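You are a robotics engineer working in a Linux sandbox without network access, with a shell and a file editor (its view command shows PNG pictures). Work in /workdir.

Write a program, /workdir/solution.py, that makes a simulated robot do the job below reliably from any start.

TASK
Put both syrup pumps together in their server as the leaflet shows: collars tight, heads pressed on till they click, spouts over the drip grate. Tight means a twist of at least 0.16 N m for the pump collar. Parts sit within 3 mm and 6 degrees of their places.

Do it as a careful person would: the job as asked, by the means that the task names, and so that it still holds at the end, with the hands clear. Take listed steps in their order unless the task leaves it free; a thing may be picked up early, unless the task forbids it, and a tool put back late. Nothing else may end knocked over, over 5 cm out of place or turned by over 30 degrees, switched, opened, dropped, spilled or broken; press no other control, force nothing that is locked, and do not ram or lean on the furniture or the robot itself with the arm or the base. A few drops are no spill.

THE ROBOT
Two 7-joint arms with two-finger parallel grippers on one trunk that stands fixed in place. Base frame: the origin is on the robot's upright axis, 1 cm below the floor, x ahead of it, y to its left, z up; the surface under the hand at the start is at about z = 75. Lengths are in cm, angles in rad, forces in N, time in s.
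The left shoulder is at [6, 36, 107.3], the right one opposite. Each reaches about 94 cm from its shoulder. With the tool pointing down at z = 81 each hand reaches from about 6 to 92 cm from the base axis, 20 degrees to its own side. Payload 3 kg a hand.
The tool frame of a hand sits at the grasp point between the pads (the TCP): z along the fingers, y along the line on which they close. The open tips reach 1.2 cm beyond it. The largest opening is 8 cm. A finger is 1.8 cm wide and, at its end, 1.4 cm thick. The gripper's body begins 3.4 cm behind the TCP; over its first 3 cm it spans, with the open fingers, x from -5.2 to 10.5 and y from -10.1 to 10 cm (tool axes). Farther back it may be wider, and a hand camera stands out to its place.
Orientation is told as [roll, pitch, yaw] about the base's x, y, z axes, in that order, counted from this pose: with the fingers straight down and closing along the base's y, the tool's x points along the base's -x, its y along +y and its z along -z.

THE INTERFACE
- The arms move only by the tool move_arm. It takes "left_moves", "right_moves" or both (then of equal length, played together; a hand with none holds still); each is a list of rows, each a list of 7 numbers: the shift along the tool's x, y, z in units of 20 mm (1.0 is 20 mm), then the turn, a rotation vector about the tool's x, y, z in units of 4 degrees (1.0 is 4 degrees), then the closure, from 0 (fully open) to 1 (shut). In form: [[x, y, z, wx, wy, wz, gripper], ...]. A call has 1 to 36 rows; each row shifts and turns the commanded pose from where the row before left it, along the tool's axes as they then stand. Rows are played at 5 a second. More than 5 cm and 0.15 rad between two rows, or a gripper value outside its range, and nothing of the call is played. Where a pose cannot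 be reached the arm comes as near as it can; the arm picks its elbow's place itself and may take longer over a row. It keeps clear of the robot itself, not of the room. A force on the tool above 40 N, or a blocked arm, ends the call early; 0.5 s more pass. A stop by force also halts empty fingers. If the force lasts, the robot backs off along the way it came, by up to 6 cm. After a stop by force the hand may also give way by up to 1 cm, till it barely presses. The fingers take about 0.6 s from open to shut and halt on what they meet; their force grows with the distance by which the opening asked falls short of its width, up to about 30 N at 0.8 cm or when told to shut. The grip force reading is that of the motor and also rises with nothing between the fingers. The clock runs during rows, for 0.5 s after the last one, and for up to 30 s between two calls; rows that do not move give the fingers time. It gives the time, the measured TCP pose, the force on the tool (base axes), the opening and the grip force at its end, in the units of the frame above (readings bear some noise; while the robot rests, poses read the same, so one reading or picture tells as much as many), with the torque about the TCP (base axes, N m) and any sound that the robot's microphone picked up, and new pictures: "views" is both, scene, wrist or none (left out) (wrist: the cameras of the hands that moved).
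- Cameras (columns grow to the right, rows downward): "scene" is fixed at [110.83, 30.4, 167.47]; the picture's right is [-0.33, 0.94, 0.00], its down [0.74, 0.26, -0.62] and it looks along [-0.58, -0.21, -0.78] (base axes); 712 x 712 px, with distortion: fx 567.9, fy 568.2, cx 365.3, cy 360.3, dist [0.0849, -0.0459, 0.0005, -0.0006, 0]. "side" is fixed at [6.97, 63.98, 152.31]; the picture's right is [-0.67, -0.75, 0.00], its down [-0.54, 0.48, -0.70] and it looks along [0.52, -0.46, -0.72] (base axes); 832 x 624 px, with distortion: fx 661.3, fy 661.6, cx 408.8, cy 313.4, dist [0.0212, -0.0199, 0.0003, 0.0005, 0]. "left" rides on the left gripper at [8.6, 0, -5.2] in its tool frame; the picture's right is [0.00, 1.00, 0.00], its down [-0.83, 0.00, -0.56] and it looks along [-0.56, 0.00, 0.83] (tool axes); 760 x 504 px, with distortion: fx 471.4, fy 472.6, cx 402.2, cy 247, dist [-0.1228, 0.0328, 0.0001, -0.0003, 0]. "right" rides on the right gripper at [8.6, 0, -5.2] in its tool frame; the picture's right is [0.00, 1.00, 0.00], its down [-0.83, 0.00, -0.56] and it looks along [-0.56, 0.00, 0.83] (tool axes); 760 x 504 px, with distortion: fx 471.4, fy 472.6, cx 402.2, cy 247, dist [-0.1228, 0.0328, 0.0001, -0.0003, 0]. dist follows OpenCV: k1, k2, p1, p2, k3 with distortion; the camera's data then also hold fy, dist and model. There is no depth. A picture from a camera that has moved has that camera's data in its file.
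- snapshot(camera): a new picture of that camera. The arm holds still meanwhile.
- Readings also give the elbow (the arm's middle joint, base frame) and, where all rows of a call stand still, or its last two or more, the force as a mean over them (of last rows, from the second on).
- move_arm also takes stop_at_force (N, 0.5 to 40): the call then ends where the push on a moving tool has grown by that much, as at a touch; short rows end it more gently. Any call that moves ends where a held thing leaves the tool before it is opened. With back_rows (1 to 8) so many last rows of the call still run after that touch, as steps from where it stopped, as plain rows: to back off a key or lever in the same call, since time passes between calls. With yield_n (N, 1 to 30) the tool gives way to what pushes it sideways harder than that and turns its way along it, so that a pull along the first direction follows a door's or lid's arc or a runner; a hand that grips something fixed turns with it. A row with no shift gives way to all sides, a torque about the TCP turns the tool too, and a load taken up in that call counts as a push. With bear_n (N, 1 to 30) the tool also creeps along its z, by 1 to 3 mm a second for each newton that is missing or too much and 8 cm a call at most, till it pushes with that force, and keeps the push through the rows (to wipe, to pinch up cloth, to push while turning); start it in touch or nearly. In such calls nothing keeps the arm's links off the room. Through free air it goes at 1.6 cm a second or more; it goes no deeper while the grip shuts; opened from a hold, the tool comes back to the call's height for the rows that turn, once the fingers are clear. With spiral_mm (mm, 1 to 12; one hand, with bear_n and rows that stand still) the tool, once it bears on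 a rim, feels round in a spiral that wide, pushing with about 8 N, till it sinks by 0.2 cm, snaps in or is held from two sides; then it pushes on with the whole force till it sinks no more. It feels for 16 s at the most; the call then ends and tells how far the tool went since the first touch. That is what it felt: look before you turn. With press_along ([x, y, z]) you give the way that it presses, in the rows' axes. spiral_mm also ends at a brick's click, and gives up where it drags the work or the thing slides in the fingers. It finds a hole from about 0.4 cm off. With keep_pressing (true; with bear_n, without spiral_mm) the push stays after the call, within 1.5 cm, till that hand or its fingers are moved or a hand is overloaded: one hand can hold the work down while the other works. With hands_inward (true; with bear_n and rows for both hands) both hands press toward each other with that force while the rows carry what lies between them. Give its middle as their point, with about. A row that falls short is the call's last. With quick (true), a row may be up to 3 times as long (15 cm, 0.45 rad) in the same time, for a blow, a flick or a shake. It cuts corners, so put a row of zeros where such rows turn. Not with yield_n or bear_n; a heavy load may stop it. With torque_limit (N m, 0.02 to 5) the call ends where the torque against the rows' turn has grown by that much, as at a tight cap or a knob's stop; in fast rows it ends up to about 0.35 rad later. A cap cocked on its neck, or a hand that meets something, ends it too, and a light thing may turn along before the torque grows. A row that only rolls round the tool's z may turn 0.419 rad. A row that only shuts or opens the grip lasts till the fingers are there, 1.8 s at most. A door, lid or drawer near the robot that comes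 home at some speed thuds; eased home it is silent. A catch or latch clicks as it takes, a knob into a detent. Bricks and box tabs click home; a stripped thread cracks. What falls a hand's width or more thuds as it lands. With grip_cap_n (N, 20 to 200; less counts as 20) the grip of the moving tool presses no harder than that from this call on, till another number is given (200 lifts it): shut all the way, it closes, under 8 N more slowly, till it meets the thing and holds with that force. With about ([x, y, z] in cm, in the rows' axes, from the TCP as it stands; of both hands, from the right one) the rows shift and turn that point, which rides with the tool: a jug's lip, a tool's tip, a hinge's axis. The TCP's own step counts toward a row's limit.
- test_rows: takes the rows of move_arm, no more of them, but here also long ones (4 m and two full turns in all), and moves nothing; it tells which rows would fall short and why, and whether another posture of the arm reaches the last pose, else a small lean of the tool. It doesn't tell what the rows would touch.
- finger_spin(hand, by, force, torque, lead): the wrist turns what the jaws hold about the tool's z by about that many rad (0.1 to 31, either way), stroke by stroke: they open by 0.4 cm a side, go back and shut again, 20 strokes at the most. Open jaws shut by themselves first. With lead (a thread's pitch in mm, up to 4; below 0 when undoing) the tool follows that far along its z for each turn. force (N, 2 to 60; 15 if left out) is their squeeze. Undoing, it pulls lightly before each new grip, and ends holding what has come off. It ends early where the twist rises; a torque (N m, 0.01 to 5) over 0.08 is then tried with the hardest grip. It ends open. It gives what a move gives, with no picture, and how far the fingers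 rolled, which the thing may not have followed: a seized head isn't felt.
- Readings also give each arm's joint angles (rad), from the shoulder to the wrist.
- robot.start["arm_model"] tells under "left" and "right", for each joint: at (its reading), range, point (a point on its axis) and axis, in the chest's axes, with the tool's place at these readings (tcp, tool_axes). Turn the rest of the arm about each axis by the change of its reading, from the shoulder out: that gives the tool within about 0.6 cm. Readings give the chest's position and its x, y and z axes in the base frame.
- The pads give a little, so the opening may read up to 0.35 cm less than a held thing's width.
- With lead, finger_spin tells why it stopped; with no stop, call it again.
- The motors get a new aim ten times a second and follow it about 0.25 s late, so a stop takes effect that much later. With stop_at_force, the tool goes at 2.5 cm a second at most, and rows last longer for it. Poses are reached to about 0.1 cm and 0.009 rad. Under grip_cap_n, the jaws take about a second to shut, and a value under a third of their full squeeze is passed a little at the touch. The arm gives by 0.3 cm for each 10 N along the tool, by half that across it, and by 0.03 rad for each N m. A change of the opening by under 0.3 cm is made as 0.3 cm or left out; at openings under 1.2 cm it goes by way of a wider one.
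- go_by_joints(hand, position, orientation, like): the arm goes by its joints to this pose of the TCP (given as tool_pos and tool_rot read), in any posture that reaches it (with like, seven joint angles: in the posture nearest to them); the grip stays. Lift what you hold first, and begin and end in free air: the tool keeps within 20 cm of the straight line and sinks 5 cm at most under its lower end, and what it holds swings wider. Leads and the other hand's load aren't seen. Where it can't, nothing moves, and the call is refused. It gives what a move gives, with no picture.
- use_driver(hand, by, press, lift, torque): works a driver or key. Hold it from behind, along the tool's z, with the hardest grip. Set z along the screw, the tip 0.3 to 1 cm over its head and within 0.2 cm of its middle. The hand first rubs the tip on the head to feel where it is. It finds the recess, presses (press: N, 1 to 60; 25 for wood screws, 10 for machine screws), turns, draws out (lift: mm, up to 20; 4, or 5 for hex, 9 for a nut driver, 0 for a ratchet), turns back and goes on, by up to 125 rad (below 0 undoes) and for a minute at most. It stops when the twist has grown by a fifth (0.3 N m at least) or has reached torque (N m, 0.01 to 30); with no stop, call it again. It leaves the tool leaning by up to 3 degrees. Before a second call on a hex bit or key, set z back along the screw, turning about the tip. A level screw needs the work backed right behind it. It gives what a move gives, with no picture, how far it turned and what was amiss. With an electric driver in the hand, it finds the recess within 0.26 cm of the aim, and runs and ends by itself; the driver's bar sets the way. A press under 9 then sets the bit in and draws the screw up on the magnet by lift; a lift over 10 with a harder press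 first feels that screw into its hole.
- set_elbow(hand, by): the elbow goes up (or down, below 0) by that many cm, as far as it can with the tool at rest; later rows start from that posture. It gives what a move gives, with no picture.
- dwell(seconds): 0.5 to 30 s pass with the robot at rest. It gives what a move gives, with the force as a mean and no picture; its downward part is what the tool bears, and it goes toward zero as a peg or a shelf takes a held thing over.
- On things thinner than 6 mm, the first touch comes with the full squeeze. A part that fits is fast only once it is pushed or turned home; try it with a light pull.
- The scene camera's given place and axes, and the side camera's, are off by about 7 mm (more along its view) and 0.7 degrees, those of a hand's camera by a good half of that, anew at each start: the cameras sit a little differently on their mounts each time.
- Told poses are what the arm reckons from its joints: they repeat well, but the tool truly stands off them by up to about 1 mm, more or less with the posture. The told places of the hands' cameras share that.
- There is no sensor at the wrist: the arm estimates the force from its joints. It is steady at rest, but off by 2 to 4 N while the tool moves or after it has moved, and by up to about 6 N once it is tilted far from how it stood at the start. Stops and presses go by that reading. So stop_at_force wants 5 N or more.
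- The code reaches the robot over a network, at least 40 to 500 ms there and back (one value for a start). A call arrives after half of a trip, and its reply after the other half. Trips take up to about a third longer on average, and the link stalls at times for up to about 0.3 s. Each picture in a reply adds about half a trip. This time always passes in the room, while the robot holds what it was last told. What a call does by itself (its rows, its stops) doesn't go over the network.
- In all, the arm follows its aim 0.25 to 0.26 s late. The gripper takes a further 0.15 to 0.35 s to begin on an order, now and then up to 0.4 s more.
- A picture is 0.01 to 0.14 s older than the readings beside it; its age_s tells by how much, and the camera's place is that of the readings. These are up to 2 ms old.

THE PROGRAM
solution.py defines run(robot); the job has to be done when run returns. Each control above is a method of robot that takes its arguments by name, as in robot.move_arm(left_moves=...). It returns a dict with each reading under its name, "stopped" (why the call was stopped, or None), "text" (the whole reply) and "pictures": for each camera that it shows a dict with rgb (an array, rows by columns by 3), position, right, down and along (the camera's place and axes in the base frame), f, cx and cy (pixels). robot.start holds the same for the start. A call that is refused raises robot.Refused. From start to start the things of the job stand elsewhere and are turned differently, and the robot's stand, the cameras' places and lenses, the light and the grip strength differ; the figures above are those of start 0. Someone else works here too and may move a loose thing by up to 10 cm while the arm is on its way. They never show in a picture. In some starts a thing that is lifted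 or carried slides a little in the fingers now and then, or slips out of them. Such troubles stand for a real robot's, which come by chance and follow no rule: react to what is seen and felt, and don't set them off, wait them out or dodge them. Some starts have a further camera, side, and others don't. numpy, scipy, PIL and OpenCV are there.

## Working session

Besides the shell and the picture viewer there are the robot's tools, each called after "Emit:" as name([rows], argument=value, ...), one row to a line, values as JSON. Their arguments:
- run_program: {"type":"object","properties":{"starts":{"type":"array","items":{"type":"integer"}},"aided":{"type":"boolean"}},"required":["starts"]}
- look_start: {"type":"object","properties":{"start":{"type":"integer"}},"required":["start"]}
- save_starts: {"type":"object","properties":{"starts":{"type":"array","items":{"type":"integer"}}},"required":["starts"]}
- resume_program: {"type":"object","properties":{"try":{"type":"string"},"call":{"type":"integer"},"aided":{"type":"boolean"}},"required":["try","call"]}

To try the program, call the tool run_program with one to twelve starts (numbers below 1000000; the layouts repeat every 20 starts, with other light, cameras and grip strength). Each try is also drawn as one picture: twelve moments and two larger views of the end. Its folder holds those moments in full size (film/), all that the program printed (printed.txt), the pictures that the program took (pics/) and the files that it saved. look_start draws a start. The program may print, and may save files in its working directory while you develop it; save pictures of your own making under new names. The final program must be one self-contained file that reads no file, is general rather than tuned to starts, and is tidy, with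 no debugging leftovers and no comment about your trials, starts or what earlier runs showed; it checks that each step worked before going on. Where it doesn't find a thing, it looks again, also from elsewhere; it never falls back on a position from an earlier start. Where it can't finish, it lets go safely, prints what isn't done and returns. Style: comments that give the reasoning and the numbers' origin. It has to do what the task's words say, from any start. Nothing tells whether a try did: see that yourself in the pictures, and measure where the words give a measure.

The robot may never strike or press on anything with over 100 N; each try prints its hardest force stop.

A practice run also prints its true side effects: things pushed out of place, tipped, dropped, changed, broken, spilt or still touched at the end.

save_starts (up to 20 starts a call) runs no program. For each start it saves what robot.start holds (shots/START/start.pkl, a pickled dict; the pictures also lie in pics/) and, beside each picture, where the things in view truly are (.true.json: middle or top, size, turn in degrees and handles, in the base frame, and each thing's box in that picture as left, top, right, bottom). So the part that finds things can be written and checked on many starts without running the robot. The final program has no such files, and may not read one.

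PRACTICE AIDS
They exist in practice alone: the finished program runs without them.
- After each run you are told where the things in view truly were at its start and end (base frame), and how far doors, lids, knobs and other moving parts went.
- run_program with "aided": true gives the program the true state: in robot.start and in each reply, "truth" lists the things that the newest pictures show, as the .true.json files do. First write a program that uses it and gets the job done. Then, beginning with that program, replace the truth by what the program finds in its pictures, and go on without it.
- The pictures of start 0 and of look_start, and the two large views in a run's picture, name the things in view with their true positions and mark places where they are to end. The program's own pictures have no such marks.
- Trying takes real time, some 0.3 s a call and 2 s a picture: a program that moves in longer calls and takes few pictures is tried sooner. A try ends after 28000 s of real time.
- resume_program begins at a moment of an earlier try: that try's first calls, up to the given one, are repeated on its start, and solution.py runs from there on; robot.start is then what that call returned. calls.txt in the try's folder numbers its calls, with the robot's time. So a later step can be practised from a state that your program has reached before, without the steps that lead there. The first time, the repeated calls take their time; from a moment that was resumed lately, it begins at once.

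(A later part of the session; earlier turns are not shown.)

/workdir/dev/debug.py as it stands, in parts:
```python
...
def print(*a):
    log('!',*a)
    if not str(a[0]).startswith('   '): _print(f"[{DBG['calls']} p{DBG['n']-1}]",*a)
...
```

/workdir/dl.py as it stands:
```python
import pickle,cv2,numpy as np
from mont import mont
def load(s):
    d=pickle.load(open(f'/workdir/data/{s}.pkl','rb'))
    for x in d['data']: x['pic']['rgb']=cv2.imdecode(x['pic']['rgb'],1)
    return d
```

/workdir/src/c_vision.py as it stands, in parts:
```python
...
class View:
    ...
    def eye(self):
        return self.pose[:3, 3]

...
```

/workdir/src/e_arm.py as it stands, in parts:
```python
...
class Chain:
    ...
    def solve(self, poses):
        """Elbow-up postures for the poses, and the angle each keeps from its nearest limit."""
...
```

View /workdir/v/a.png

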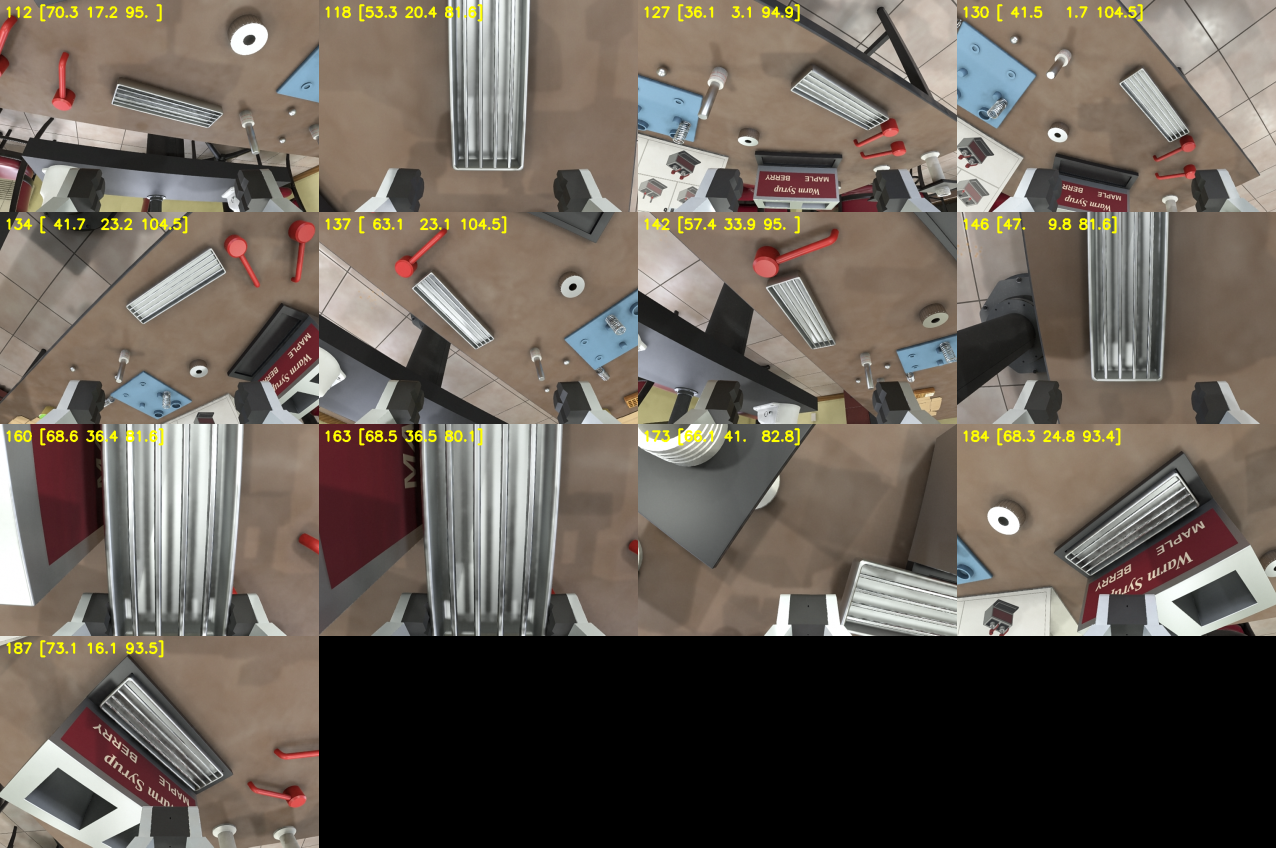

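Emit:
run_program(starts=[180,181,182,183,184,185,186,187,188,189])

```text
start 180: the program ran to its end; ended at 1349 s after 721 calls; force stops 0; side effects: none; picture: runs/063_start180/film.png
truly, at the start (base frame, cm): syrup server middle [59.6, 4.2, 79.2], turned -168.0 degrees; drip grate middle [38.3, -0.5, 74.5], turned -94.0 degrees; pump barrel middle [67.2, 29.1, 79.4], turned -98.0 degrees; valve ball middle [63.7, -37.4, 74.4], turned 148.0 degrees; pump spring middle [41.0, -31.5, 75.9], turned 114.0 degrees; pump plunger middle [70.0, -10.6, 78.0], turned -154.0 degrees; pump barrel middle [60.8, 44.0, 79.4], turned -14.0 degrees; valve ball middle [74.6, -33.7, 74.4], turned -138.0 degrees; pump spring middle [37.5, -22.0, 75.9], turned 60.0 degrees; pump plunger middle [60.5, -24.9, 78.8], turned -174.0 degrees; pump collar middle [51.9, 22.7, 74.7], turned -71.0 degrees; pump head middle [41.2, 24.0, 75.0], turned 32.0 degrees; pump collar middle [48.9, 36.5, 74.7], turned -90.0 degrees; pump head middle [45.4, 44.5, 75.0], turned -105.0 degrees; drying board middle [55.2, -18.5, 74.6], turned -84.0 degrees; syrup pump leaflet middle [88.7, -15.6, 86.9], turned -93.0 degrees
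truly, at the end (base frame, cm): syrup server middle [59.7, 4.2, 79.2], turned -168.0 degrees; drip grate middle [58.4, 10.0, 75.4], turned 12.0 degrees; pump barrel middle [65.9, 1.8, 81.2], turned -79.0 degrees; valve ball middle [65.9, 1.7, 77.4], turned 165.0 degrees; pump spring middle [54.9, -0.6, 81.1], turned 109.0 degrees; pump plunger middle [54.9, -0.5, 87.7], turned -157.0 degrees; pump barrel middle [54.9, -0.5, 81.2], turned -79.0 degrees; valve ball middle [54.9, -0.4, 77.4], turned -135.0 degrees; pump spring middle [65.8, 1.8, 81.1], turned 56.0 degrees; pump plunger middle [65.9, 1.8, 87.7], turned -176.0 degrees; pump collar middle [65.9, 1.8, 86.4], turned -76.0 degrees; pump head middle [65.1, 5.9, 92.2], turned -168.0 degrees; pump collar middle [54.9, -0.5, 86.4], turned -95.0 degrees; pump head middle [54.1, 3.6, 92.2], turned -168.0 degrees; breakfast box right front ear middle [43.4, -71.7, 73.8], turned to -0.0 degrees (shut 90.0, open 0.0)
truly, parts that move: breakfast box right front ear turns from 90 (shut) to 0 (open) degrees: -0 at the start, -0 to -0 on the way, -0 at the end; breakfast box inner wall turns from 90 (shut) to 0 (open) degrees: 0 at the start, 0 to 0 on the way, 0 at the end
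Both pumps are put together.

start 181: the program ran to its end; ended at 1302 s after 721 calls; force stops 0; side effects: none; picture: runs/063_start181/film.png
truly, at the start (base frame, cm): syrup server middle [53.6, 6.7, 80.5], turned 93.0 degrees; drip grate middle [35.1, 8.1, 75.8], turned 70.0 degrees; pump barrel middle [34.1, 46.4, 80.7], turned 24.0 degrees; valve ball middle [31.4, -5.4, 75.7], turned 52.0 degrees; pump spring middle [62.5, -17.8, 77.2], turned -129.0 degrees; pump plunger middle [53.1, -33.5, 79.3], turned 148.0 degrees; pump barrel middle [48.2, 49.2, 80.7], turned -179.0 degrees; valve ball middle [35.2, -11.2, 75.7], turned 72.0 degrees; pump spring middle [61.7, -13.0, 77.2], turned -155.0 degrees; pump plunger middle [55.8, -27.7, 79.3], turned -22.0 degrees; pump collar middle [50.8, 28.1, 76.0], turned -139.0 degrees; pump head middle [28.2, 28.1, 76.3], turned 3.0 degrees; pump collar middle [38.9, 34.1, 76.0], turned -116.0 degrees; pump head middle [67.7, 47.5, 76.3], turned -26.0 degrees; drying board middle [48.2, -15.8, 75.9], turned -91.0 degrees
truly, at the end (base frame, cm): syrup server middle [53.6, 6.7, 80.5], turned 93.0 degrees; drip grate middle [59.5, 7.1, 76.7], turned 94.0 degrees; pump barrel middle [49.6, 12.1, 82.5], turned 2.0 degrees; valve ball middle [49.6, 12.1, 78.7], turned 53.0 degrees; pump spring middle [50.1, 0.8, 82.4], turned -127.0 degrees; pump plunger middle [49.6, 12.1, 89.0], turned 152.0 degrees; pump barrel middle [50.2, 0.9, 82.5], turned 92.0 degrees; valve ball middle [50.1, 0.9, 78.7], turned 80.0 degrees; pump spring middle [49.5, 12.0, 82.4], turned -63.0 degrees; pump plunger middle [50.2, 0.9, 89.0], turned -20.0 degrees; pump collar middle [50.2, 0.9, 87.7], turned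 -167.0 degrees; pump head middle [53.7, 12.2, 93.6], turned 91.0 degrees; pump collar middle [49.6, 12.1, 87.7], turned -115.0 degrees; pump head middle [54.4, 1.2, 93.5], turned 93.0 degrees; breakfast box right side middle [33.2, -75.9, 75.1], turned to 0.0 degrees (shut 90.0, open 0.0); breakfast box right front ear middle [33.4, -64.2, 75.1], turned to -0.0 degrees (shut 90.0, open 0.0)
truly, parts that move: breakfast box right side turns from 90 (shut) to 0 (open) degrees: 0 at the start, 0 to 0 on the way, 0 at the end; breakfast box right front ear turns from 90 (shut) to 0 (open) degrees: -0 at the start, -0 to -0 on the way, -0 at the end; breakfast box left front ear turns from 90 (shut) to 0 (open) degrees: -0 at the start, -0 to -0 on the way, -0 at the end; breakfast box inner wall turns from 90 (shut) to 0 (open) degrees: 0 at the start, 0 to 0 on the way, 0 at the end; breakfast box wall top turns from 90 (shut) to 0 (open) degrees: -0 at the start, -0 to -0 on the way, -0 at the end
collar: the collar is not seen where it was
Both pumps are put together.

start 182: the program ran to its end; ended at 1586 s after 886 calls; force stops 0; side effects: none; picture: runs/063_start182/film.png
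truly, at the start (base frame, cm): syrup server middle [49.6, 10.2, 78.7], turned 94.0 degrees; drip grate middle [28.2, 21.3, 74.0], turned -72.0 degrees; pump barrel middle [57.4, 31.2, 78.9], turned 84.0 degrees; valve ball middle [25.4, 5.7, 73.9], turned -14.0 degrees; pump spring middle [34.6, -10.1, 75.3], turned 36.0 degrees; pump plunger middle [30.7, -0.5, 77.5], turned -21.0 degrees; pump barrel middle [42.0, 48.4, 78.9], turned 134.0 degrees; valve ball middle [29.6, -21.1, 73.9], turned 7.0 degrees; pump spring middle [37.3, -15.6, 74.2], turned -74.0 degrees; pump plunger middle [33.1, 7.2, 77.5], turned -106.0 degrees; pump collar middle [43.6, 29.7, 74.2], turned 152.0 degrees; pump head middle [29.1, 35.8, 74.5], turned 89.0 degrees; pump collar middle [72.1, 45.7, 74.2], turned -28.0 degrees; pump head middle [26.1, 55.9, 74.5], turned 167.0 degrees; drying board middle [51.1, -17.1, 74.1], turned -75.0 degrees; syrup pump leaflet middle [75.5, -15.9, 86.4], turned -88.0 degrees
truly, at the end (base frame, cm): syrup server middle [49.6, 10.2, 78.7], turned 94.0 degrees; drip grate middle [55.5, 10.7, 74.9], turned 94.0 degrees; pump barrel middle [46.3, 4.4, 80.7], turned 93.0 degrees; pump spring middle [46.2, 4.3, 80.5], turned 37.0 degrees; pump plunger middle [45.5, 15.6, 87.2], turned -16.0 degrees; pump barrel middle [45.5, 15.6, 80.7], turned 93.0 degrees; valve ball middle [46.2, 4.3, 76.9], turned -101.0 degrees; pump spring middle [45.5, 15.4, 80.5], turned -87.0 degrees; pump plunger middle [46.3, 4.4, 87.2], turned -108.0 degrees; pump collar middle [45.5, 15.6, 85.8], turned 124.0 degrees; pump head middle [49.7, 15.7, 91.5], turned 92.0 degrees; pump collar middle [46.3, 4.4, 85.8], turned -27.0 degrees; pump head middle [50.4, 4.7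, 91.7], turned 94.0 degrees; breakfast box right side middle [30.9, -75.3, 73.2], turned to 0.0 degrees (shut 90.0, open 0.0); breakfast box right front ear middle [30.9, -63.6, 73.2], turned to -0.0 degrees (shut 90.0, open 0.0); breakfast box right back ear middle [30.9, -86.9, 73.2], turned to 0.0 degrees (shut 90.0, open 0.0)
truly, parts that move: breakfast box right side turns from 90 (shut) to 0 (open) degrees: 0 at the start, 0 to 0 on the way, 0 at the end; breakfast box right front ear turns from 90 (shut) to 0 (open) degrees: -0 at the start, -0 to -0 on the way, -0 at the end; breakfast box left front ear turns from 90 (shut) to 0 (open) degrees: -0 at the start, -0 to -0 on the way, -0 at the end; breakfast box inner wall turns from 90 (shut) to 0 (open) degrees: 0 at the start, 0 to 0 on the way, 0 at the end; breakfast box right back ear turns from 90 (shut) to 0 (open) degrees: 0 at the start, 0 to 0 on the way, 0 at the end
grate: the grate was put down to be taken anew
spring: the plunger is not seen where it was
plunger: the plunger is no longer between the fingers
Both pumps are put together.

start 183: the program ran to its end; ended at 1300 s after 740 calls; force stops 0; side effects: none; picture: runs/063_start183/film.png
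truly, at the start (base frame, cm): syrup server middle [65.1, -4.3, 79.7], turned -99.0 degrees; drip grate middle [45.2, -11.0, 75.0], turned -73.0 degrees; pump barrel middle [73.5, 18.0, 79.9], turned -141.0 degrees; valve ball middle [63.7, -50.3, 74.9], turned -4.0 degrees; pump spring middle [75.2, -41.2, 76.4], turned 130.0 degrees; pump plunger middle [47.0, -25.4, 78.5], turned -152.0 degrees; pump barrel middle [85.5, 32.9, 79.9], turned 165.0 degrees; valve ball middle [53.6, -47.9, 74.9], turned -160.0 degrees; pump spring middle [70.4, -34.7, 77.2], turned -107.0 degrees; pump plunger middle [58.5, -38.3, 79.3], turned -110.0 degrees; pump collar middle [58.4, 31.5, 75.2], turned -157.0 degrees; pump head middle [56.6, 16.3, 75.5], turned 139.0 degrees; pump collar middle [46.3, 10.7, 75.2], turned -38.0 degrees; pump head middle [45.8, 37.7, 75.5], turned 113.0 degrees; drying board middle [61.2, -33.3, 75.1], turned -100.0 degrees; applesauce cup middle [51.1, -62.7, 75.8], turned -92.0 degrees
truly, at the end (base frame, cm): syrup server middle [65.1, -4.3, 79.7], turned -99.0 degrees; drip grate middle [59.4, -3.4, 75.9], turned 81.0 degrees; pump barrel middle [69.7, 0.7, 81.7], turned -100.0 degrees; valve ball middle [69.7, 0.6, 77.9], turned 18.0 degrees; pump spring middle [68.0, -10.4, 81.6], turned 135.0 degrees; pump plunger middle [67.9, -10.4, 88.2], turned -149.0 degrees; pump barrel middle [68.0, -10.4, 81.7], turned 170.0 degrees; valve ball middle [67.9, -10.4, 77.9], turned -148.0 degrees; pump spring middle [69.6, 0.7, 81.6], turned -103.0 degrees; pump plunger middle [69.7, 0.7, 88.2], turned -105.0 degrees; pump collar middle [68.0, -10.4, 86.9], turned -152.0 degrees; pump head middle [65.6, 1.3, 92.7], turned -98.0 degrees; pump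 collar middle [69.7, 0.7, 86.9], turned -33.0 degrees; pump head middle [63.8, -9.7, 92.7], turned -99.0 degrees
Both pumps are put together.

start 184: the program ran to its end; ended at 1361 s after 665 calls; force stops 0; side effects: none; picture: runs/063_start184/film.png
truly, at the start (base frame, cm): syrup server middle [59.4, 17.3, 80.2], turned -89.0 degrees; drip grate middle [38.7, 14.3, 75.5], turned -88.0 degrees; pump barrel middle [77.1, 32.0, 80.4], turned 112.0 degrees; valve ball middle [49.9, -23.0, 75.4], turned -10.0 degrees; pump spring middle [40.5, -7.3, 76.9], turned 67.0 degrees; pump plunger middle [68.7, -10.3, 79.8], turned -34.0 degrees; pump barrel middle [74.5, 47.6, 80.4], turned 125.0 degrees; valve ball middle [38.3, -18.4, 75.4], turned -167.0 degrees; pump spring middle [61.3, 1.4, 76.9], turned -58.0 degrees; pump plunger middle [67.6, -15.1, 79.8], turned 174.0 degrees; pump collar middle [49.2, 34.4, 75.7], turned 53.0 degrees; pump head middle [39.5, 38.2, 76.0], turned -13.0 degrees; pump collar middle [64.1, 42.1, 75.7], turned 1.0 degrees; pump head middle [49.3, 51.9, 76.0], turned 76.0 degrees; drying board middle [65.9, -12.4, 75.6], turned -99.0 degrees
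truly, at the end (base frame, cm): syrup server middle [59.4, 17.3, 80.2], turned -89.0 degrees; drip grate middle [53.5, 17.2, 76.4], turned -88.0 degrees; pump barrel middle [63.0, 23.0, 82.2], turned 91.0 degrees; valve ball middle [62.9, 22.9, 78.4], turned 1.0 degrees; pump spring middle [63.0, 23.0, 82.1], turned 84.0 degrees; pump plunger middle [63.0, 23.0, 88.7], turned -33.0 degrees; pump barrel middle [63.3, 11.8, 82.2], turned 90.0 degrees; valve ball middle [63.3, 11.7, 78.4], turned -162.0 degrees; pump spring middle [63.2, 11.8, 82.1], turned -57.0 degrees; pump plunger middle [63.2, 11.8, 88.7], turned -155.0 degrees; pump collar middle [63.3, 11.8, 87.4], turned 54.0 degrees; pump head middle [59.0, 11.6, 93.2], turned -88.0 degrees; pump collar middle [63.0, 23.0, 87.4], turned 0.0 degrees; pump head middle [58.8, 22.9, 93.2], turned -89.0 degrees; breakfast box right side middle [42.8, -72.7, 74.8], turned to 0.0 degrees (shut 90.0, open 0.0); breakfast box right front ear middle [42.9, -61.0, 74.8], turned to -0.0 degrees (shut 90.0, open 0.0)
truly, parts that move: breakfast box inner wall turns from 90 (shut) to 0 (open) degrees: 0 at the start, 0 to 0 on the way, 0 at the end; breakfast box wall top turns from 90 (shut) to 0 (open) degrees: -0 at the start, -0 to -0 on the way, -0 at the end; breakfast box front wall turns from 90 (shut) to 0 (open) degrees: -0 at the start, -0 to -0 on the way, -0 at the end; breakfast box right front ear turns from 90 (shut) to 0 (open) degrees: -0 at the start, -0 to -0 on the way, -0 at the end; breakfast box right side turns from 90 (shut) to 0 (open) degrees: 0 at the start, 0 to 0 on the way, 0 at the end; breakfast box left front ear turns from 90 (shut) to 0 (open) degrees: -0 at the start, -0 to -0 on the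 way, -0 at the end
Both pumps are put together.

start 185: the program ran to its end; ended at 1280 s after 708 calls; force stops 0; side effects: none; picture: runs/063_start185/film.png
truly, at the start (base frame, cm): syrup server middle [61.3, -1.3, 78.7], turned 101.0 degrees; drip grate middle [41.3, 1.0, 74.0], turned -101.0 degrees; pump barrel middle [60.2, 24.7, 78.9], turned 124.0 degrees; valve ball middle [44.3, -22.4, 73.9], turned 102.0 degrees; pump spring middle [72.9, -42.4, 75.3], turned 176.0 degrees; pump plunger middle [49.7, -43.5, 74.1], turned -172.0 degrees; pump barrel middle [61.8, 38.6, 78.9], turned -40.0 degrees; valve ball middle [43.8, -27.3, 73.9], turned -14.0 degrees; pump spring middle [77.3, -12.4, 75.3], turned 61.0 degrees; pump plunger middle [78.7, -5.3, 77.5], turned -179.0 degrees; pump collar middle [73.7, 39.7, 74.2], turned -9.0 degrees; pump head middle [42.9, 22.3, 74.4], turned 115.0 degrees; pump collar middle [49.8, 39.8, 74.2], turned 71.0 degrees; pump head middle [40.6, 40.2, 74.4], turned 151.0 degrees; drying board middle [62.8, -27.1, 74.1], turned -89.0 degrees; syrup pump leaflet middle [92.7, -23.6, 86.4], turned -87.0 degrees
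truly, at the end (base frame, cm): syrup server middle [61.3, -1.3, 78.7], turned 101.0 degrees; drip grate middle [67.1, -0.1, 74.9], turned -79.0 degrees; pump barrel middle [56.6, 3.4, 80.7], turned 100.0 degrees; valve ball middle [58.7, -7.5, 76.9], turned 101.0 degrees; pump spring middle [56.6, 3.4, 80.5], turned -159.0 degrees; pump plunger middle [56.5, 3.4, 87.2], turned -80.0 degrees; pump barrel middle [58.8, -7.5, 80.7], turned -80.0 degrees; valve ball middle [56.6, 3.4, 76.9], turned -9.0 degrees; pump spring middle [58.7, -7.5, 80.5], turned 61.0 degrees; pump plunger middle [58.8, -7.5, 87.2], turned 176.0 degrees; pump collar middle [58.8, -7.5, 85.8], turned -14.0 degrees; pump head middle [62.9, -6.7, 91.6], turned 101.0 degrees; pump collar middle [56.6, 3.4, 85.8], turned 81.0 degrees; pump head middle [60.6, 4.2, 91.6], turned 101.0 degrees
head: the head is not seen where it was
Both pumps are put together.

start 186: the program ran to its end; ended at 1312 s after 733 calls; force stops 0; side effects: none; picture: runs/063_start186/film.png
truly, at the start (base frame, cm): syrup server middle [49.1, 16.6, 78.9], turned -91.0 degrees; drip grate middle [29.7, 7.6, 74.2], turned -66.0 degrees; pump barrel middle [46.4, 37.4, 79.1], turned 70.0 degrees; valve ball middle [52.7, -0.6, 74.1], turned 15.0 degrees; pump spring middle [65.5, -8.6, 75.5], turned 30.0 degrees; pump plunger middle [63.4, 12.3, 77.7], turned -21.0 degrees; pump barrel middle [61.3, 51.4, 79.1], turned -137.0 degrees; valve ball middle [28.0, -12.3, 74.1], turned 16.0 degrees; pump spring middle [50.4, -13.6, 76.3], turned 129.0 degrees; pump plunger middle [44.3, -2.7, 77.7], turned 90.0 degrees; pump collar middle [30.1, 47.7, 74.4], turned -135.0 degrees; pump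 head middle [31.7, 28.5, 74.6], turned -146.0 degrees; pump collar middle [71.5, 36.6, 74.4], turned 29.0 degrees; pump head middle [45.4, 51.9, 74.6], turned -35.0 degrees; syrup pump leaflet middle [80.0, -0.3, 86.5], turned -94.0 degrees; drying board middle [46.9, -17.8, 74.3], turned -97.0 degrees
truly, at the end (base frame, cm): syrup server middle [49.1, 16.6, 78.9], turned -91.0 degrees; drip grate middle [43.2, 16.8, 75.1], turned -91.0 degrees; pump barrel middle [52.7, 10.9, 80.9], turned 88.0 degrees; valve ball middle [52.7, 10.9, 77.1], turned 15.0 degrees; pump spring middle [52.8, 22.1, 80.7], turned 31.0 degrees; pump plunger middle [52.7, 10.9, 87.4], turned -24.0 degrees; pump barrel middle [52.9, 22.1, 80.9], turned 178.0 degrees; valve ball middle [53.0, 22.1, 77.1], turned 6.0 degrees; pump spring middle [52.7, 10.9, 80.7], turned 125.0 degrees; pump plunger middle [52.9, 22.1, 87.4], turned 45.0 degrees; pump collar middle [52.7, 10.9, 86.0], turned -122.0 degrees; pump head middle [48.5, 11.0, 91.9], turned -91.0 degrees; pump collar middle [52.9, 22.1, 86.0], turned 27.0 degrees; pump head middle [48.7, 22.2, 91.8], turned -91.0 degrees; breakfast box right side middle [32.5, -74.1, 73.4], turned to 0.0 degrees (shut 90.0, open 0.0); breakfast box right front ear middle [32.6, -62.3, 73.4], turned to -0.0 degrees (shut 90.0, open 0.0)
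truly, parts that move: breakfast box left front ear turns from 90 (shut) to 0 (open) degrees: -0 at the start, -0 to -0 on the way, -0 at the end; breakfast box right side turns from 90 (shut) to 0 (open) degrees: 0 at the start, 0 to 0 on the way, 0 at the end; breakfast box right front ear turns from 90 (shut) to 0 (open) degrees: -0 at the start, -0 to -0 on the way, -0 at the end; breakfast box inner wall turns from 90 (shut) to 0 (open) degrees: 0 at the start, 0 to 0 on the way, 0 at the end; breakfast box wall top turns from 90 (shut) to 0 (open) degrees: -0 at the start, -0 to -0 on the way, -0 at the end
barrel: the plunger is not seen where it was
Both pumps are put together.

start 187: the program ran to its end; ended at 1597 s after 819 calls; force stops 0; side effects: none; picture: runs/063_start187/film.png
truly, at the start (base frame, cm): syrup server middle [54.1, 4.2, 79.4], turned -92.0 degrees; drip grate middle [35.4, 0.0, 74.7], turned -96.0 degrees; pump barrel middle [69.9, 23.5, 79.6], turned 108.0 degrees; valve ball middle [50.7, -35.2, 74.6], turned 172.0 degrees; pump spring middle [44.2, -11.5, 76.0], turned -167.0 degrees; pump plunger middle [58.4, -24.7, 79.0], turned 88.0 degrees; pump barrel middle [72.8, 38.2, 79.6], turned 152.0 degrees; valve ball middle [52.3, -39.1, 74.6], turned -140.0 degrees; pump spring middle [63.6, -36.2, 74.9], turned -158.0 degrees; pump plunger middle [35.1, -30.9, 78.2], turned -130.0 degrees; pump collar middle [72.1, -0.9, 74.9], turned -170.0 degrees; pump head middle [46.5, 32.3, 75.1], turned 157.0 degrees; pump collar middle [56.8, 23.9, 74.9], turned -17.0 degrees; pump head middle [36.4, 33.6, 75.1], turned 14.0 degrees; drying board middle [54.3, -24.3, 74.8], turned -97.0 degrees; syrup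 pump leaflet middle [85.7, -25.5, 87.0], turned -93.0 degrees
truly, at the end (base frame, cm): syrup server middle [54.1, 4.2, 79.4], turned -92.0 degrees; drip grate middle [48.2, 4.3, 75.6], turned -92.0 degrees; pump barrel middle [58.0, 9.7, 81.4], turned 87.0 degrees; valve ball middle [57.6, -1.6, 77.6], turned 176.0 degrees; pump spring middle [57.9, 9.7, 81.2], turned 178.0 degrees; pump plunger middle [57.6, -1.5, 87.8], turned 173.0 degrees; pump barrel middle [57.6, -1.5, 81.4], turned 177.0 degrees; valve ball middle [58.0, 9.7, 77.6], turned -130.0 degrees; pump spring middle [57.6, -1.4, 81.2], turned -72.0 degrees; pump plunger middle [58.0, 9.7, 87.9], turned -134.0 degrees; pump collar middle [57.6, -1.5, 86.5], turned -173.0 degrees; pump head middle [53.8, 9.9, 92.4], turned -92.0 degrees; pump collar middle [58.0, 9.7, 86.5], turned -21.0 degrees; pump head middle [53.4, -1.3, 92.3], turned -93.0 degrees; breakfast box right front ear middle [37.2, -72.4, 73.9], turned to -0.0 degrees (shut 90.0, open 0.0); breakfast box right side middle [36.8, -84.1, 73.9], turned to 0.0 degrees (shut 90.0, open 0.0)
truly, parts that move: breakfast box right front ear turns from 90 (shut) to 0 (open) degrees: -0 at the start, -0 to -0 on the way, -0 at the end; breakfast box right side turns from 90 (shut) to 0 (open) degrees: 0 at the start, 0 to 0 on the way, 0 at the end; breakfast box inner wall turns from 90 (shut) to 0 (open) degrees: 0 at the start, 0 to 0 on the way, 0 at the end; breakfast box left front ear turns from 90 (shut) to 0 (open) degrees: -0 at the start, -0 to -0 on the way, -0 at the end
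barrel: the barrel is not seen where it was
spring: the spring is no longer between the fingers
plunger: the plunger is no longer between the fingers
plunger: the plunger was put down to be taken anew
Both pumps are put together.

start 188: the program ran to its end; ended at 1594 s after 919 calls; force stops 0; side effects: none; picture: runs/063_start188/film.png
truly, at the start (base frame, cm): syrup server middle [57.0, -6.7, 79.0], turned -83.0 degrees; drip grate middle [38.3, -4.9, 74.3], turned -98.0 degrees; pump barrel middle [71.7, 14.2, 79.2], turned 175.0 degrees; valve ball middle [66.3, -26.0, 75.0], turned -103.0 degrees; pump spring middle [75.8, -35.1, 75.6], turned 175.0 degrees; pump plunger middle [44.2, -18.3, 77.8], turned 104.0 degrees; pump barrel middle [69.0, 28.2, 79.2], turned -89.0 degrees; valve ball middle [45.7, -43.0, 74.2], turned 112.0 degrees; pump spring middle [75.9, -4.4, 75.6], turned 38.0 degrees; pump plunger middle [73.1, -10.0, 77.8], turned -160.0 degrees; pump collar middle [48.3, 17.3, 74.5], turned -175.0 degrees; pump head middle [38.4, 13.0, 74.7], turned -100.0 degrees; pump collar middle [30.4, 27.0, 74.5], turned 69.0 degrees; pump head middle [51.1, 32.5, 74.7], turned -147.0 degrees; drying board middle [59.2, -33.5, 74.4], turned -78.0 degrees; syrup pump leaflet middle [90.2, -27.9, 86.6], turned -78.0 degrees
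truly, at the end (base frame, cm): syrup server middle [57.0, -6.7, 79.0], turned -84.0 degrees; drip grate middle [51.2, -7.4, 75.2], turned -84.0 degrees; pump barrel middle [60.1, -0.7, 81.0], turned -175.0 degrees; valve ball middle [61.3, -11.9, 77.2], turned -93.0 degrees; pump spring middle [60.0, -0.7, 80.8], turned -175.0 degrees; pump plunger middle [60.1, -0.7, 87.5], turned 107.0 degrees; pump barrel middle [61.4, -11.8, 81.0], turned -85.0 degrees; valve ball middle [60.1, -0.7, 77.2], turned 100.0 degrees; pump spring middle [61.4, -11.9, 80.8], turned 163.0 degrees; pump plunger middle [61.3, -11.8, 87.5], turned 82.0 degrees; pump collar middle [60.1, -0.7, 86.1], turned -169.0 degrees; pump head middle [55.9, -1.2, 92.0], turned -84.0 degrees; pump collar middle [61.4, -11.8, 86.1], turned 71.0 degrees; pump head middle [57.2, -12.3, 91.9], turned -84.0 degrees
ball: the plunger is not seen where it was
spring: the plunger is not seen where it was
spring: the spring is no longer between the fingers
spring: seen from close by, the grip on the spring has too little room
plunger: the plunger is no longer between the fingers
plunger: the plunger was put down to be taken anew
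collar: the collar is not seen where it was
Both pumps are put together.

start 189: the program ran to its end; ended at 1281 s after 717 calls; force stops 0; side effects: none; picture: runs/063_start189/film.png
truly, at the start (base frame, cm): syrup server middle [61.4, 14.4, 79.1], turned -92.0 degrees; drip grate middle [43.8, 14.4, 74.4], turned -92.0 degrees; pump barrel middle [78.0, 41.2, 79.3], turned -87.0 degrees; valve ball middle [65.4, -20.9, 75.1], turned 35.0 degrees; pump spring middle [51.1, -11.0, 75.8], turned -34.0 degrees; pump plunger middle [65.9, -1.9, 77.9], turned -131.0 degrees; pump barrel middle [63.1, 54.0, 79.3], turned -89.0 degrees; valve ball middle [67.0, -9.9, 75.1], turned -90.0 degrees; pump spring middle [52.5, -2.4, 75.8], turned -88.0 degrees; pump plunger middle [46.1, -6.6, 77.9], turned 26.0 degrees; pump collar middle [68.8, 33.6, 74.6], turned 89.0 degrees; pump head middle [46.5, 35.5, 74.9], turned 122.0 degrees; pump collar middle [58.8, 36.9, 74.6], turned -81.0 degrees; pump head middle [51.2, 46.0, 74.9], turned 108.0 degrees; drying board middle [63.7, -14.3, 74.5], turned -87.0 degrees
truly, at the end (base frame, cm): syrup server middle [61.4, 14.4, 79.1], turned -92.0 degrees; drip grate middle [55.4, 14.6, 75.3], turned 88.0 degrees; pump barrel middle [65.3, 19.8, 81.1], turned -93.0 degrees; valve ball middle [64.9, 8.6, 77.3], turned 49.0 degrees; pump spring middle [65.3, 19.9, 81.0], turned -42.0 degrees; pump plunger middle [64.9, 8.7, 87.6], turned -133.0 degrees; pump barrel middle [64.8, 8.7, 81.1], turned -92.0 degrees; valve ball middle [65.3, 19.8, 77.3], turned -70.0 degrees; pump plunger middle [65.3, 19.8, 87.6], turned 24.0 degrees; pump collar middle [91.3, -0.7, 74.9], turned -47.0 degrees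; pump head middle [46.5, 35.5, 74.9], turned 122.0 degrees; pump collar middle [65.3, 19.8, 86.3], turned -85.0 degrees; pump head middle [51.2, 46.0, 74.9], turned 108.0 degrees
truly, parts that move: breakfast box right front ear turns from 90 (shut) to 0 (open) degrees: -0 at the start, -0 to -0 on the way, -0 at the end; breakfast box inner wall turns from 90 (shut) to 0 (open) degrees: 0 at the start, 0 to 0 on the way, 0 at the end; breakfast box wall top turns from 90 (shut) to 0 (open) degrees: -0 at the start, -0 to -0 on the way, -0 at the end
collar: the collar is not seen where it was
collar: the collar is no longer between the fingers
Stopped: the collar is nowhere to be seen. Not done: collar, head, head.
```

View /workdir/runs/063_start189/film.png

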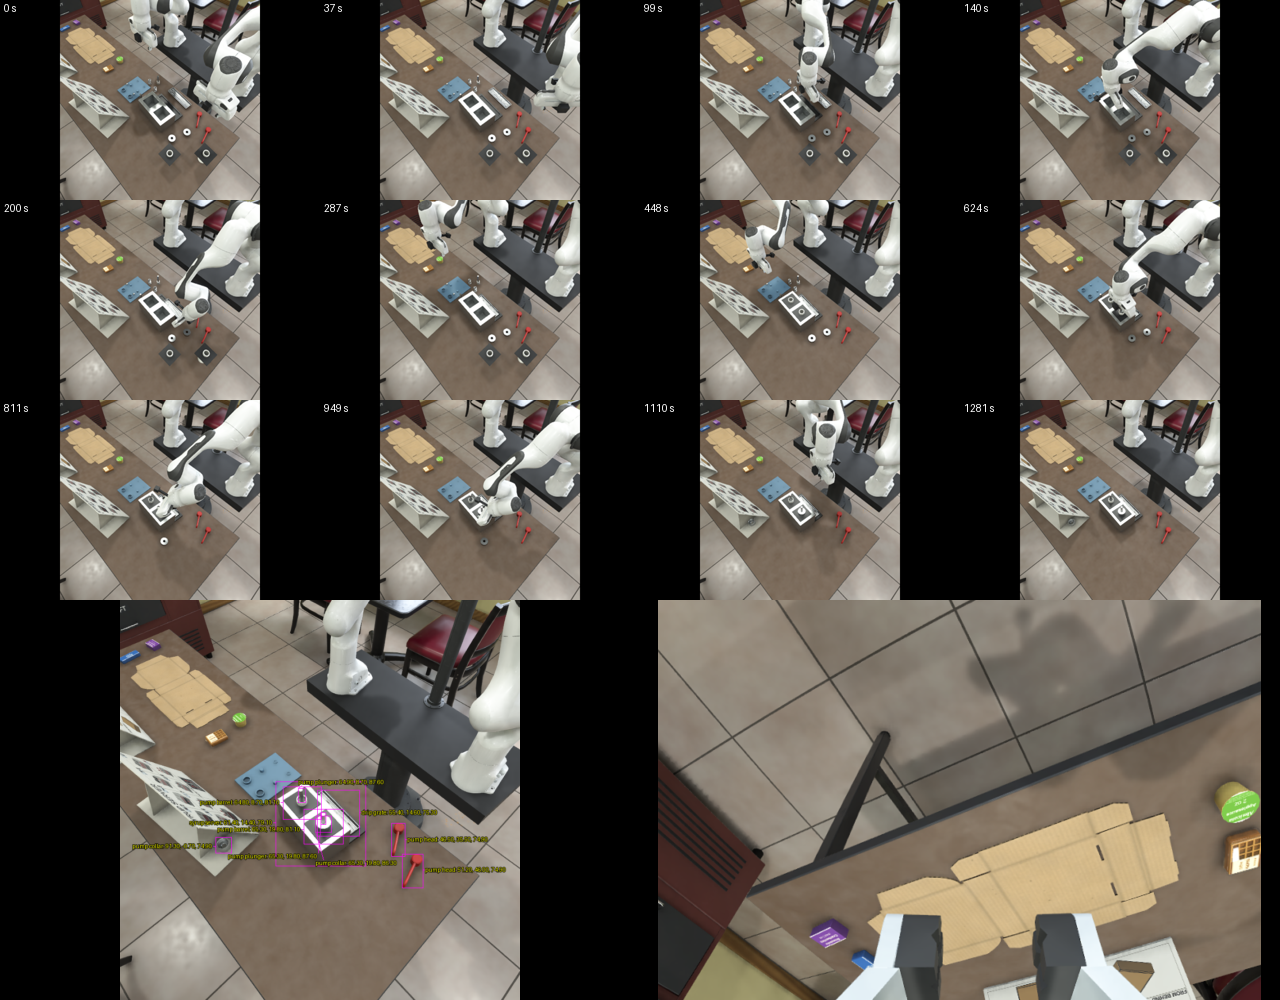

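```bash
cd /workdir && python3 - <<'E'
s=open('t104.py').read()
a=s.index('D={'); b=s.index('W=[')
s=s[:a]+'''D={180:"59.7 4.2 79.2 -168|58.4 10.0 75.4 12|65.9 1.8 81.2 -79|54.9 -0.5 81.2 -79|65.9 1.8 86.4 0|54.9 -0.5 86.4 0|65.1 5.9 92.2 -168|54.1 3.6 92.2 -168",
181:"53.6 6.7 80.5 93|59.5 7.1 76.7 94|49.6 12.1 82.5 2|50.2 0.9 82.5 92|50.2 0.9 87.7 0|49.6 12.1 87.7 0|53.7 12.2 93.6 91|54.4 1.2 93.5 93",
182:"49.6 10.2 78.7 94|55.5 10.7 74.9 94|46.3 4.4 80.7 93|45.5 15.6 80.7 93|45.5 15.6 85.8 0|46.3 4.4 85.8 0|49.7 15.7 91.5 92|50.4 4.7 91.7 94",
183:"65.1 -4.3 79.7 -99|59.4 -3.4 75.9 81|69.7 0.7 81.7 -100|68.0 -10.4 81.7 170|68.0 -10.4 86.9 0|69.7 0.7 86.9 0|65.6 1.3 92.7 -98|63.8 -9.7 92.7 -99",
184:"59.4 17.3 80.2 -89|53.5 17.2 76.4 -88|63.0 23.0 82.2 91|63.3 11.8 82.2 90|63.3 11.8 87.4 0|63.0 23.0 87.4 0|59.0 11.6 93.2 -88|58.8 22.9 93.2 -89",
185:"61.3 -1.3 78.7 101|67.1 -0.1 74.9 -79|56.6 3.4 80.7 100|58.8 -7.5 80.7 -80|58.8 -7.5 85.8 0|56.6 3.4 85.8 0|62.9 -6.7 91.6 101|60.6 4.2 91.6 101",
186:"49.1 16.6 78.9 -91|43.2 16.8 75.1 -91|52.7 10.9 80.9 88|52.9 22.1 80.9 178|52.7 10.9 86.0 0|52.9 22.1 86.0 0|48.5 11.0 91.9 -91|48.7 22.2 91.8 -91",
187:"54.1 4.2 79.4 -92|48.2 4.3 75.6 -92|58.0 9.7 81.4 87|57.6 -1.5 81.4 177|57.6 -1.5 86.5 0|58.0 9.7 86.5 0|53.8 9.9 92.4 -92|53.4 -1.3 92.3 -93",
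188:"57.0 -6.7 79.0 -84|51.2 -7.4 75.2 -84|60.1 -0.7 81.0 -175|61.4 -11.8 81.0 -85|60.1 -0.7 86.1 0|61.4 -11.8 86.1 0|55.9 -1.2 92.0 -84|57.2 -12.3 91.9 -84"}
'''+s[b:]
open('t105.py','w').write(s)
E
python3 t105.py; ls runs/063_start189/pics | grep png | tail -62 | tr '\n' ' ' | sed 's/.png//g'
```

```text
180  gra 0.8/+0  bar 0.7/-1  bar 1.2/-1  col 0.9  col 1.3  hea 0.5/+0  hea 0.8/+0
181  gra 0.9/+1  bar 0.1/-1  bar 0.1/-1  col 0.5  col 0.5  hea 1.9/-2  hea 0.7/+0
182  gra 0.9/+0  bar 0.4/-1  bar 0.7/-1  col 0.9  col 0.7  hea 2.3/-2  hea 1.0/+0
183  gra 1.3/+0  bar 0.8/-1  bar 1.2/-1  col 1.3  col 1.0  hea 1.2/+1  hea 0.9/+0
184  gra 0.0/+1  bar 0.4/+0  bar 1.1/-1  col 1.2  col 0.6  hea 0.9/+1  hea 0.1/+0
185  gra 0.7/+0  bar 0.9/-1  bar 0.6/-1  col 0.8  col 1.0  hea 1.1/+0  hea 1.8/+0
186  gra 1.0/+0  bar 0.4/-1  bar 0.3/-1  col 0.6  col 0.6  hea 0.1/+0  hea 1.0/+0
187  gra 1.1/+0  bar 0.3/-1  bar 0.3/-1  col 0.6  col 0.6  hea 0.9/+0  hea 1.3/-1
188  gra 1.1/+0  bar 0.4/-1  bar 1.6/-1  col 0.7  col 1.7  hea 0.2/+0  hea 1.5/+0
463_left 466_left 470_left 474_left 482_left 485_left 492_left 495_left 501_left 588_right 591_right 599_left 603_left 612_left 615_left 618_left 621_left 624_left 628_left 631_left 634_left 637_left 640_left 645_right 648_right 651_right 654_right 657_right 660_right 663_right 667_right 670_right 673_right 676_right 681_left 684_left 687_left 690_left 693_left 696_left 699_left 705_right 708_right 711_right 714_right 717_right 720_right 723_right 728_left 731_left 734_left 737_left 740_left 743_left 747_left 752_right 755_right 758_right 761_right 764_right 767_right 770_right 
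```

```bash
cd /workdir && cat > t106.py <<'E'
from lib import *
import json
def cam(r,n):
    j=json.load(open(glob.glob(f'runs/{r}/pics/{n}_*.json')[0])); return np.array(j['position'],float),np.array(j['along'],float)
r='063_start189'
print('pick look',cam(r,603))
A=np.zeros((3,3)); b=np.zeros(3)
for n in (612,615,618):
    p,d=cam(r,n); M=np.eye(3)-np.outer(d,d); A+=M; b+=M@p
print('hand when the loss was felt',np.linalg.solve(A,b))
E
python3 t106.py; awk '$2>1040 && $2<1110' runs/063_start189/calls.txt | tr '\n' ';' | cut -c1-900; echo; grep -h "way collar" runs/061_start169/log.txt; ls runs/063_start182/pics | grep png | sed -n 48,72p | tr '\n' ' ' | sed 's/.png//g'
```

```text
pick look (array([71.27, 41.26, 84.6 ]), array([ 0.19, -0.69, -0.7 ]))
hand when the loss was felt [77.61 17.62 74.63]
564 1040.2 s dwell;565 1040.3 s snapshot;566 1043.7 s go_by_joints;567 1044.9 s dwell;568 1045.1 s snapshot;569 1047.0 s go_by_joints;570 1048.3 s dwell;571 1048.4 s snapshot;572 1051.2 s go_by_joints;573 1052.4 s dwell;574 1052.5 s snapshot;575 1055.3 s go_by_joints;576 1056.5 s dwell;577 1056.6 s snapshot;578 1058.8 s go_by_joints;579 1060.1 s dwell;580 1060.2 s snapshot;581 1062.5 s go_by_joints;582 1063.8 s dwell;583 1063.9 s snapshot;584 1067.1 s go_by_joints;585 1068.3 s dwell;586 1068.5 s snapshot;587 1071.2 s go_by_joints;588 1073.8 s go_by_joints;589 1076.3 s go_by_joints;590 1077.6 s dwell;591 1077.7 s snapshot;592 1079.7 s go_by_joints;593 1081.0 s dwell;594 1081.1 s snapshot;595 1083.8 s go_by_joints;596 1085.0 s dwell;597 1085.2 s snapshot;598 1088.0 s go_by_joints;599 1089.2 s dwell;600 1089.3 s snapshot;601 1091.5 s go_by_joints;602 1092.8 s dwell;603 1092.9 s snapshot;604

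[438 p86] way collar (16, [14, 14, 20, 20])
[551 p95] way collar (41, [8, 8, 8, 8, 10, 15, 15, 15, 15, 20, 21])
165_right 171_left 174_left 177_left 181_left 184_left 187_left 190_left 196_right 199_right 202_right 206_right 209_right 212_right 215_right 219_right 222_right 225_right 228_right 232_right 236_right 243_left 246_left 249_left 252_left 
```

```bash
cd /workdir && cmp solution.py data/final_062.py && echo same && wc -l solution.py && python3 -m py_compile solution.py && grep -nE "open\(|pickle|truth|imwrite|\.save\(|np\.load" solution.py | head; sed -n 1,40p solution.py
```

```text
same
2446 solution.py
"""Puts both syrup pumps together in their server, in the order of the leaflet:
grate, barrels, balls, springs, plungers, collars, heads.

Every thing is a small model of boxes, cylinders and balls. The same models are
fitted to the hand cameras' pictures and drawn into a height map, against which
every grip and path is planned. Lengths are in cm, angles in rad, forces in N.
"""
import itertools
from dataclasses import dataclass
from functools import cache, cached_property, partial

import cv2
import numpy as np
from scipy import ndimage
from scipy.spatial.transform import Rotation


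class Failed(Exception):
    """A step did not work; the text says what was seen or felt."""


class Stuck(Failed):
    """The arm did not get where it was sent."""


class Lost(Failed):
    """A needed thing was looked for everywhere, so there is no use in trying again."""


# --------------------------------------------------------------------- poses

X, Y, Z = np.eye(3)
# The tool's axes at zero roll, pitch and yaw.
FINGERS_DOWN = np.diag([-1.0, 1.0, -1.0, 1.0])


def shift(x=0.0, y=0.0, z=0.0):
    pose = np.eye(4)
    pose[:3, 3] = x, y, z
    return pose
```

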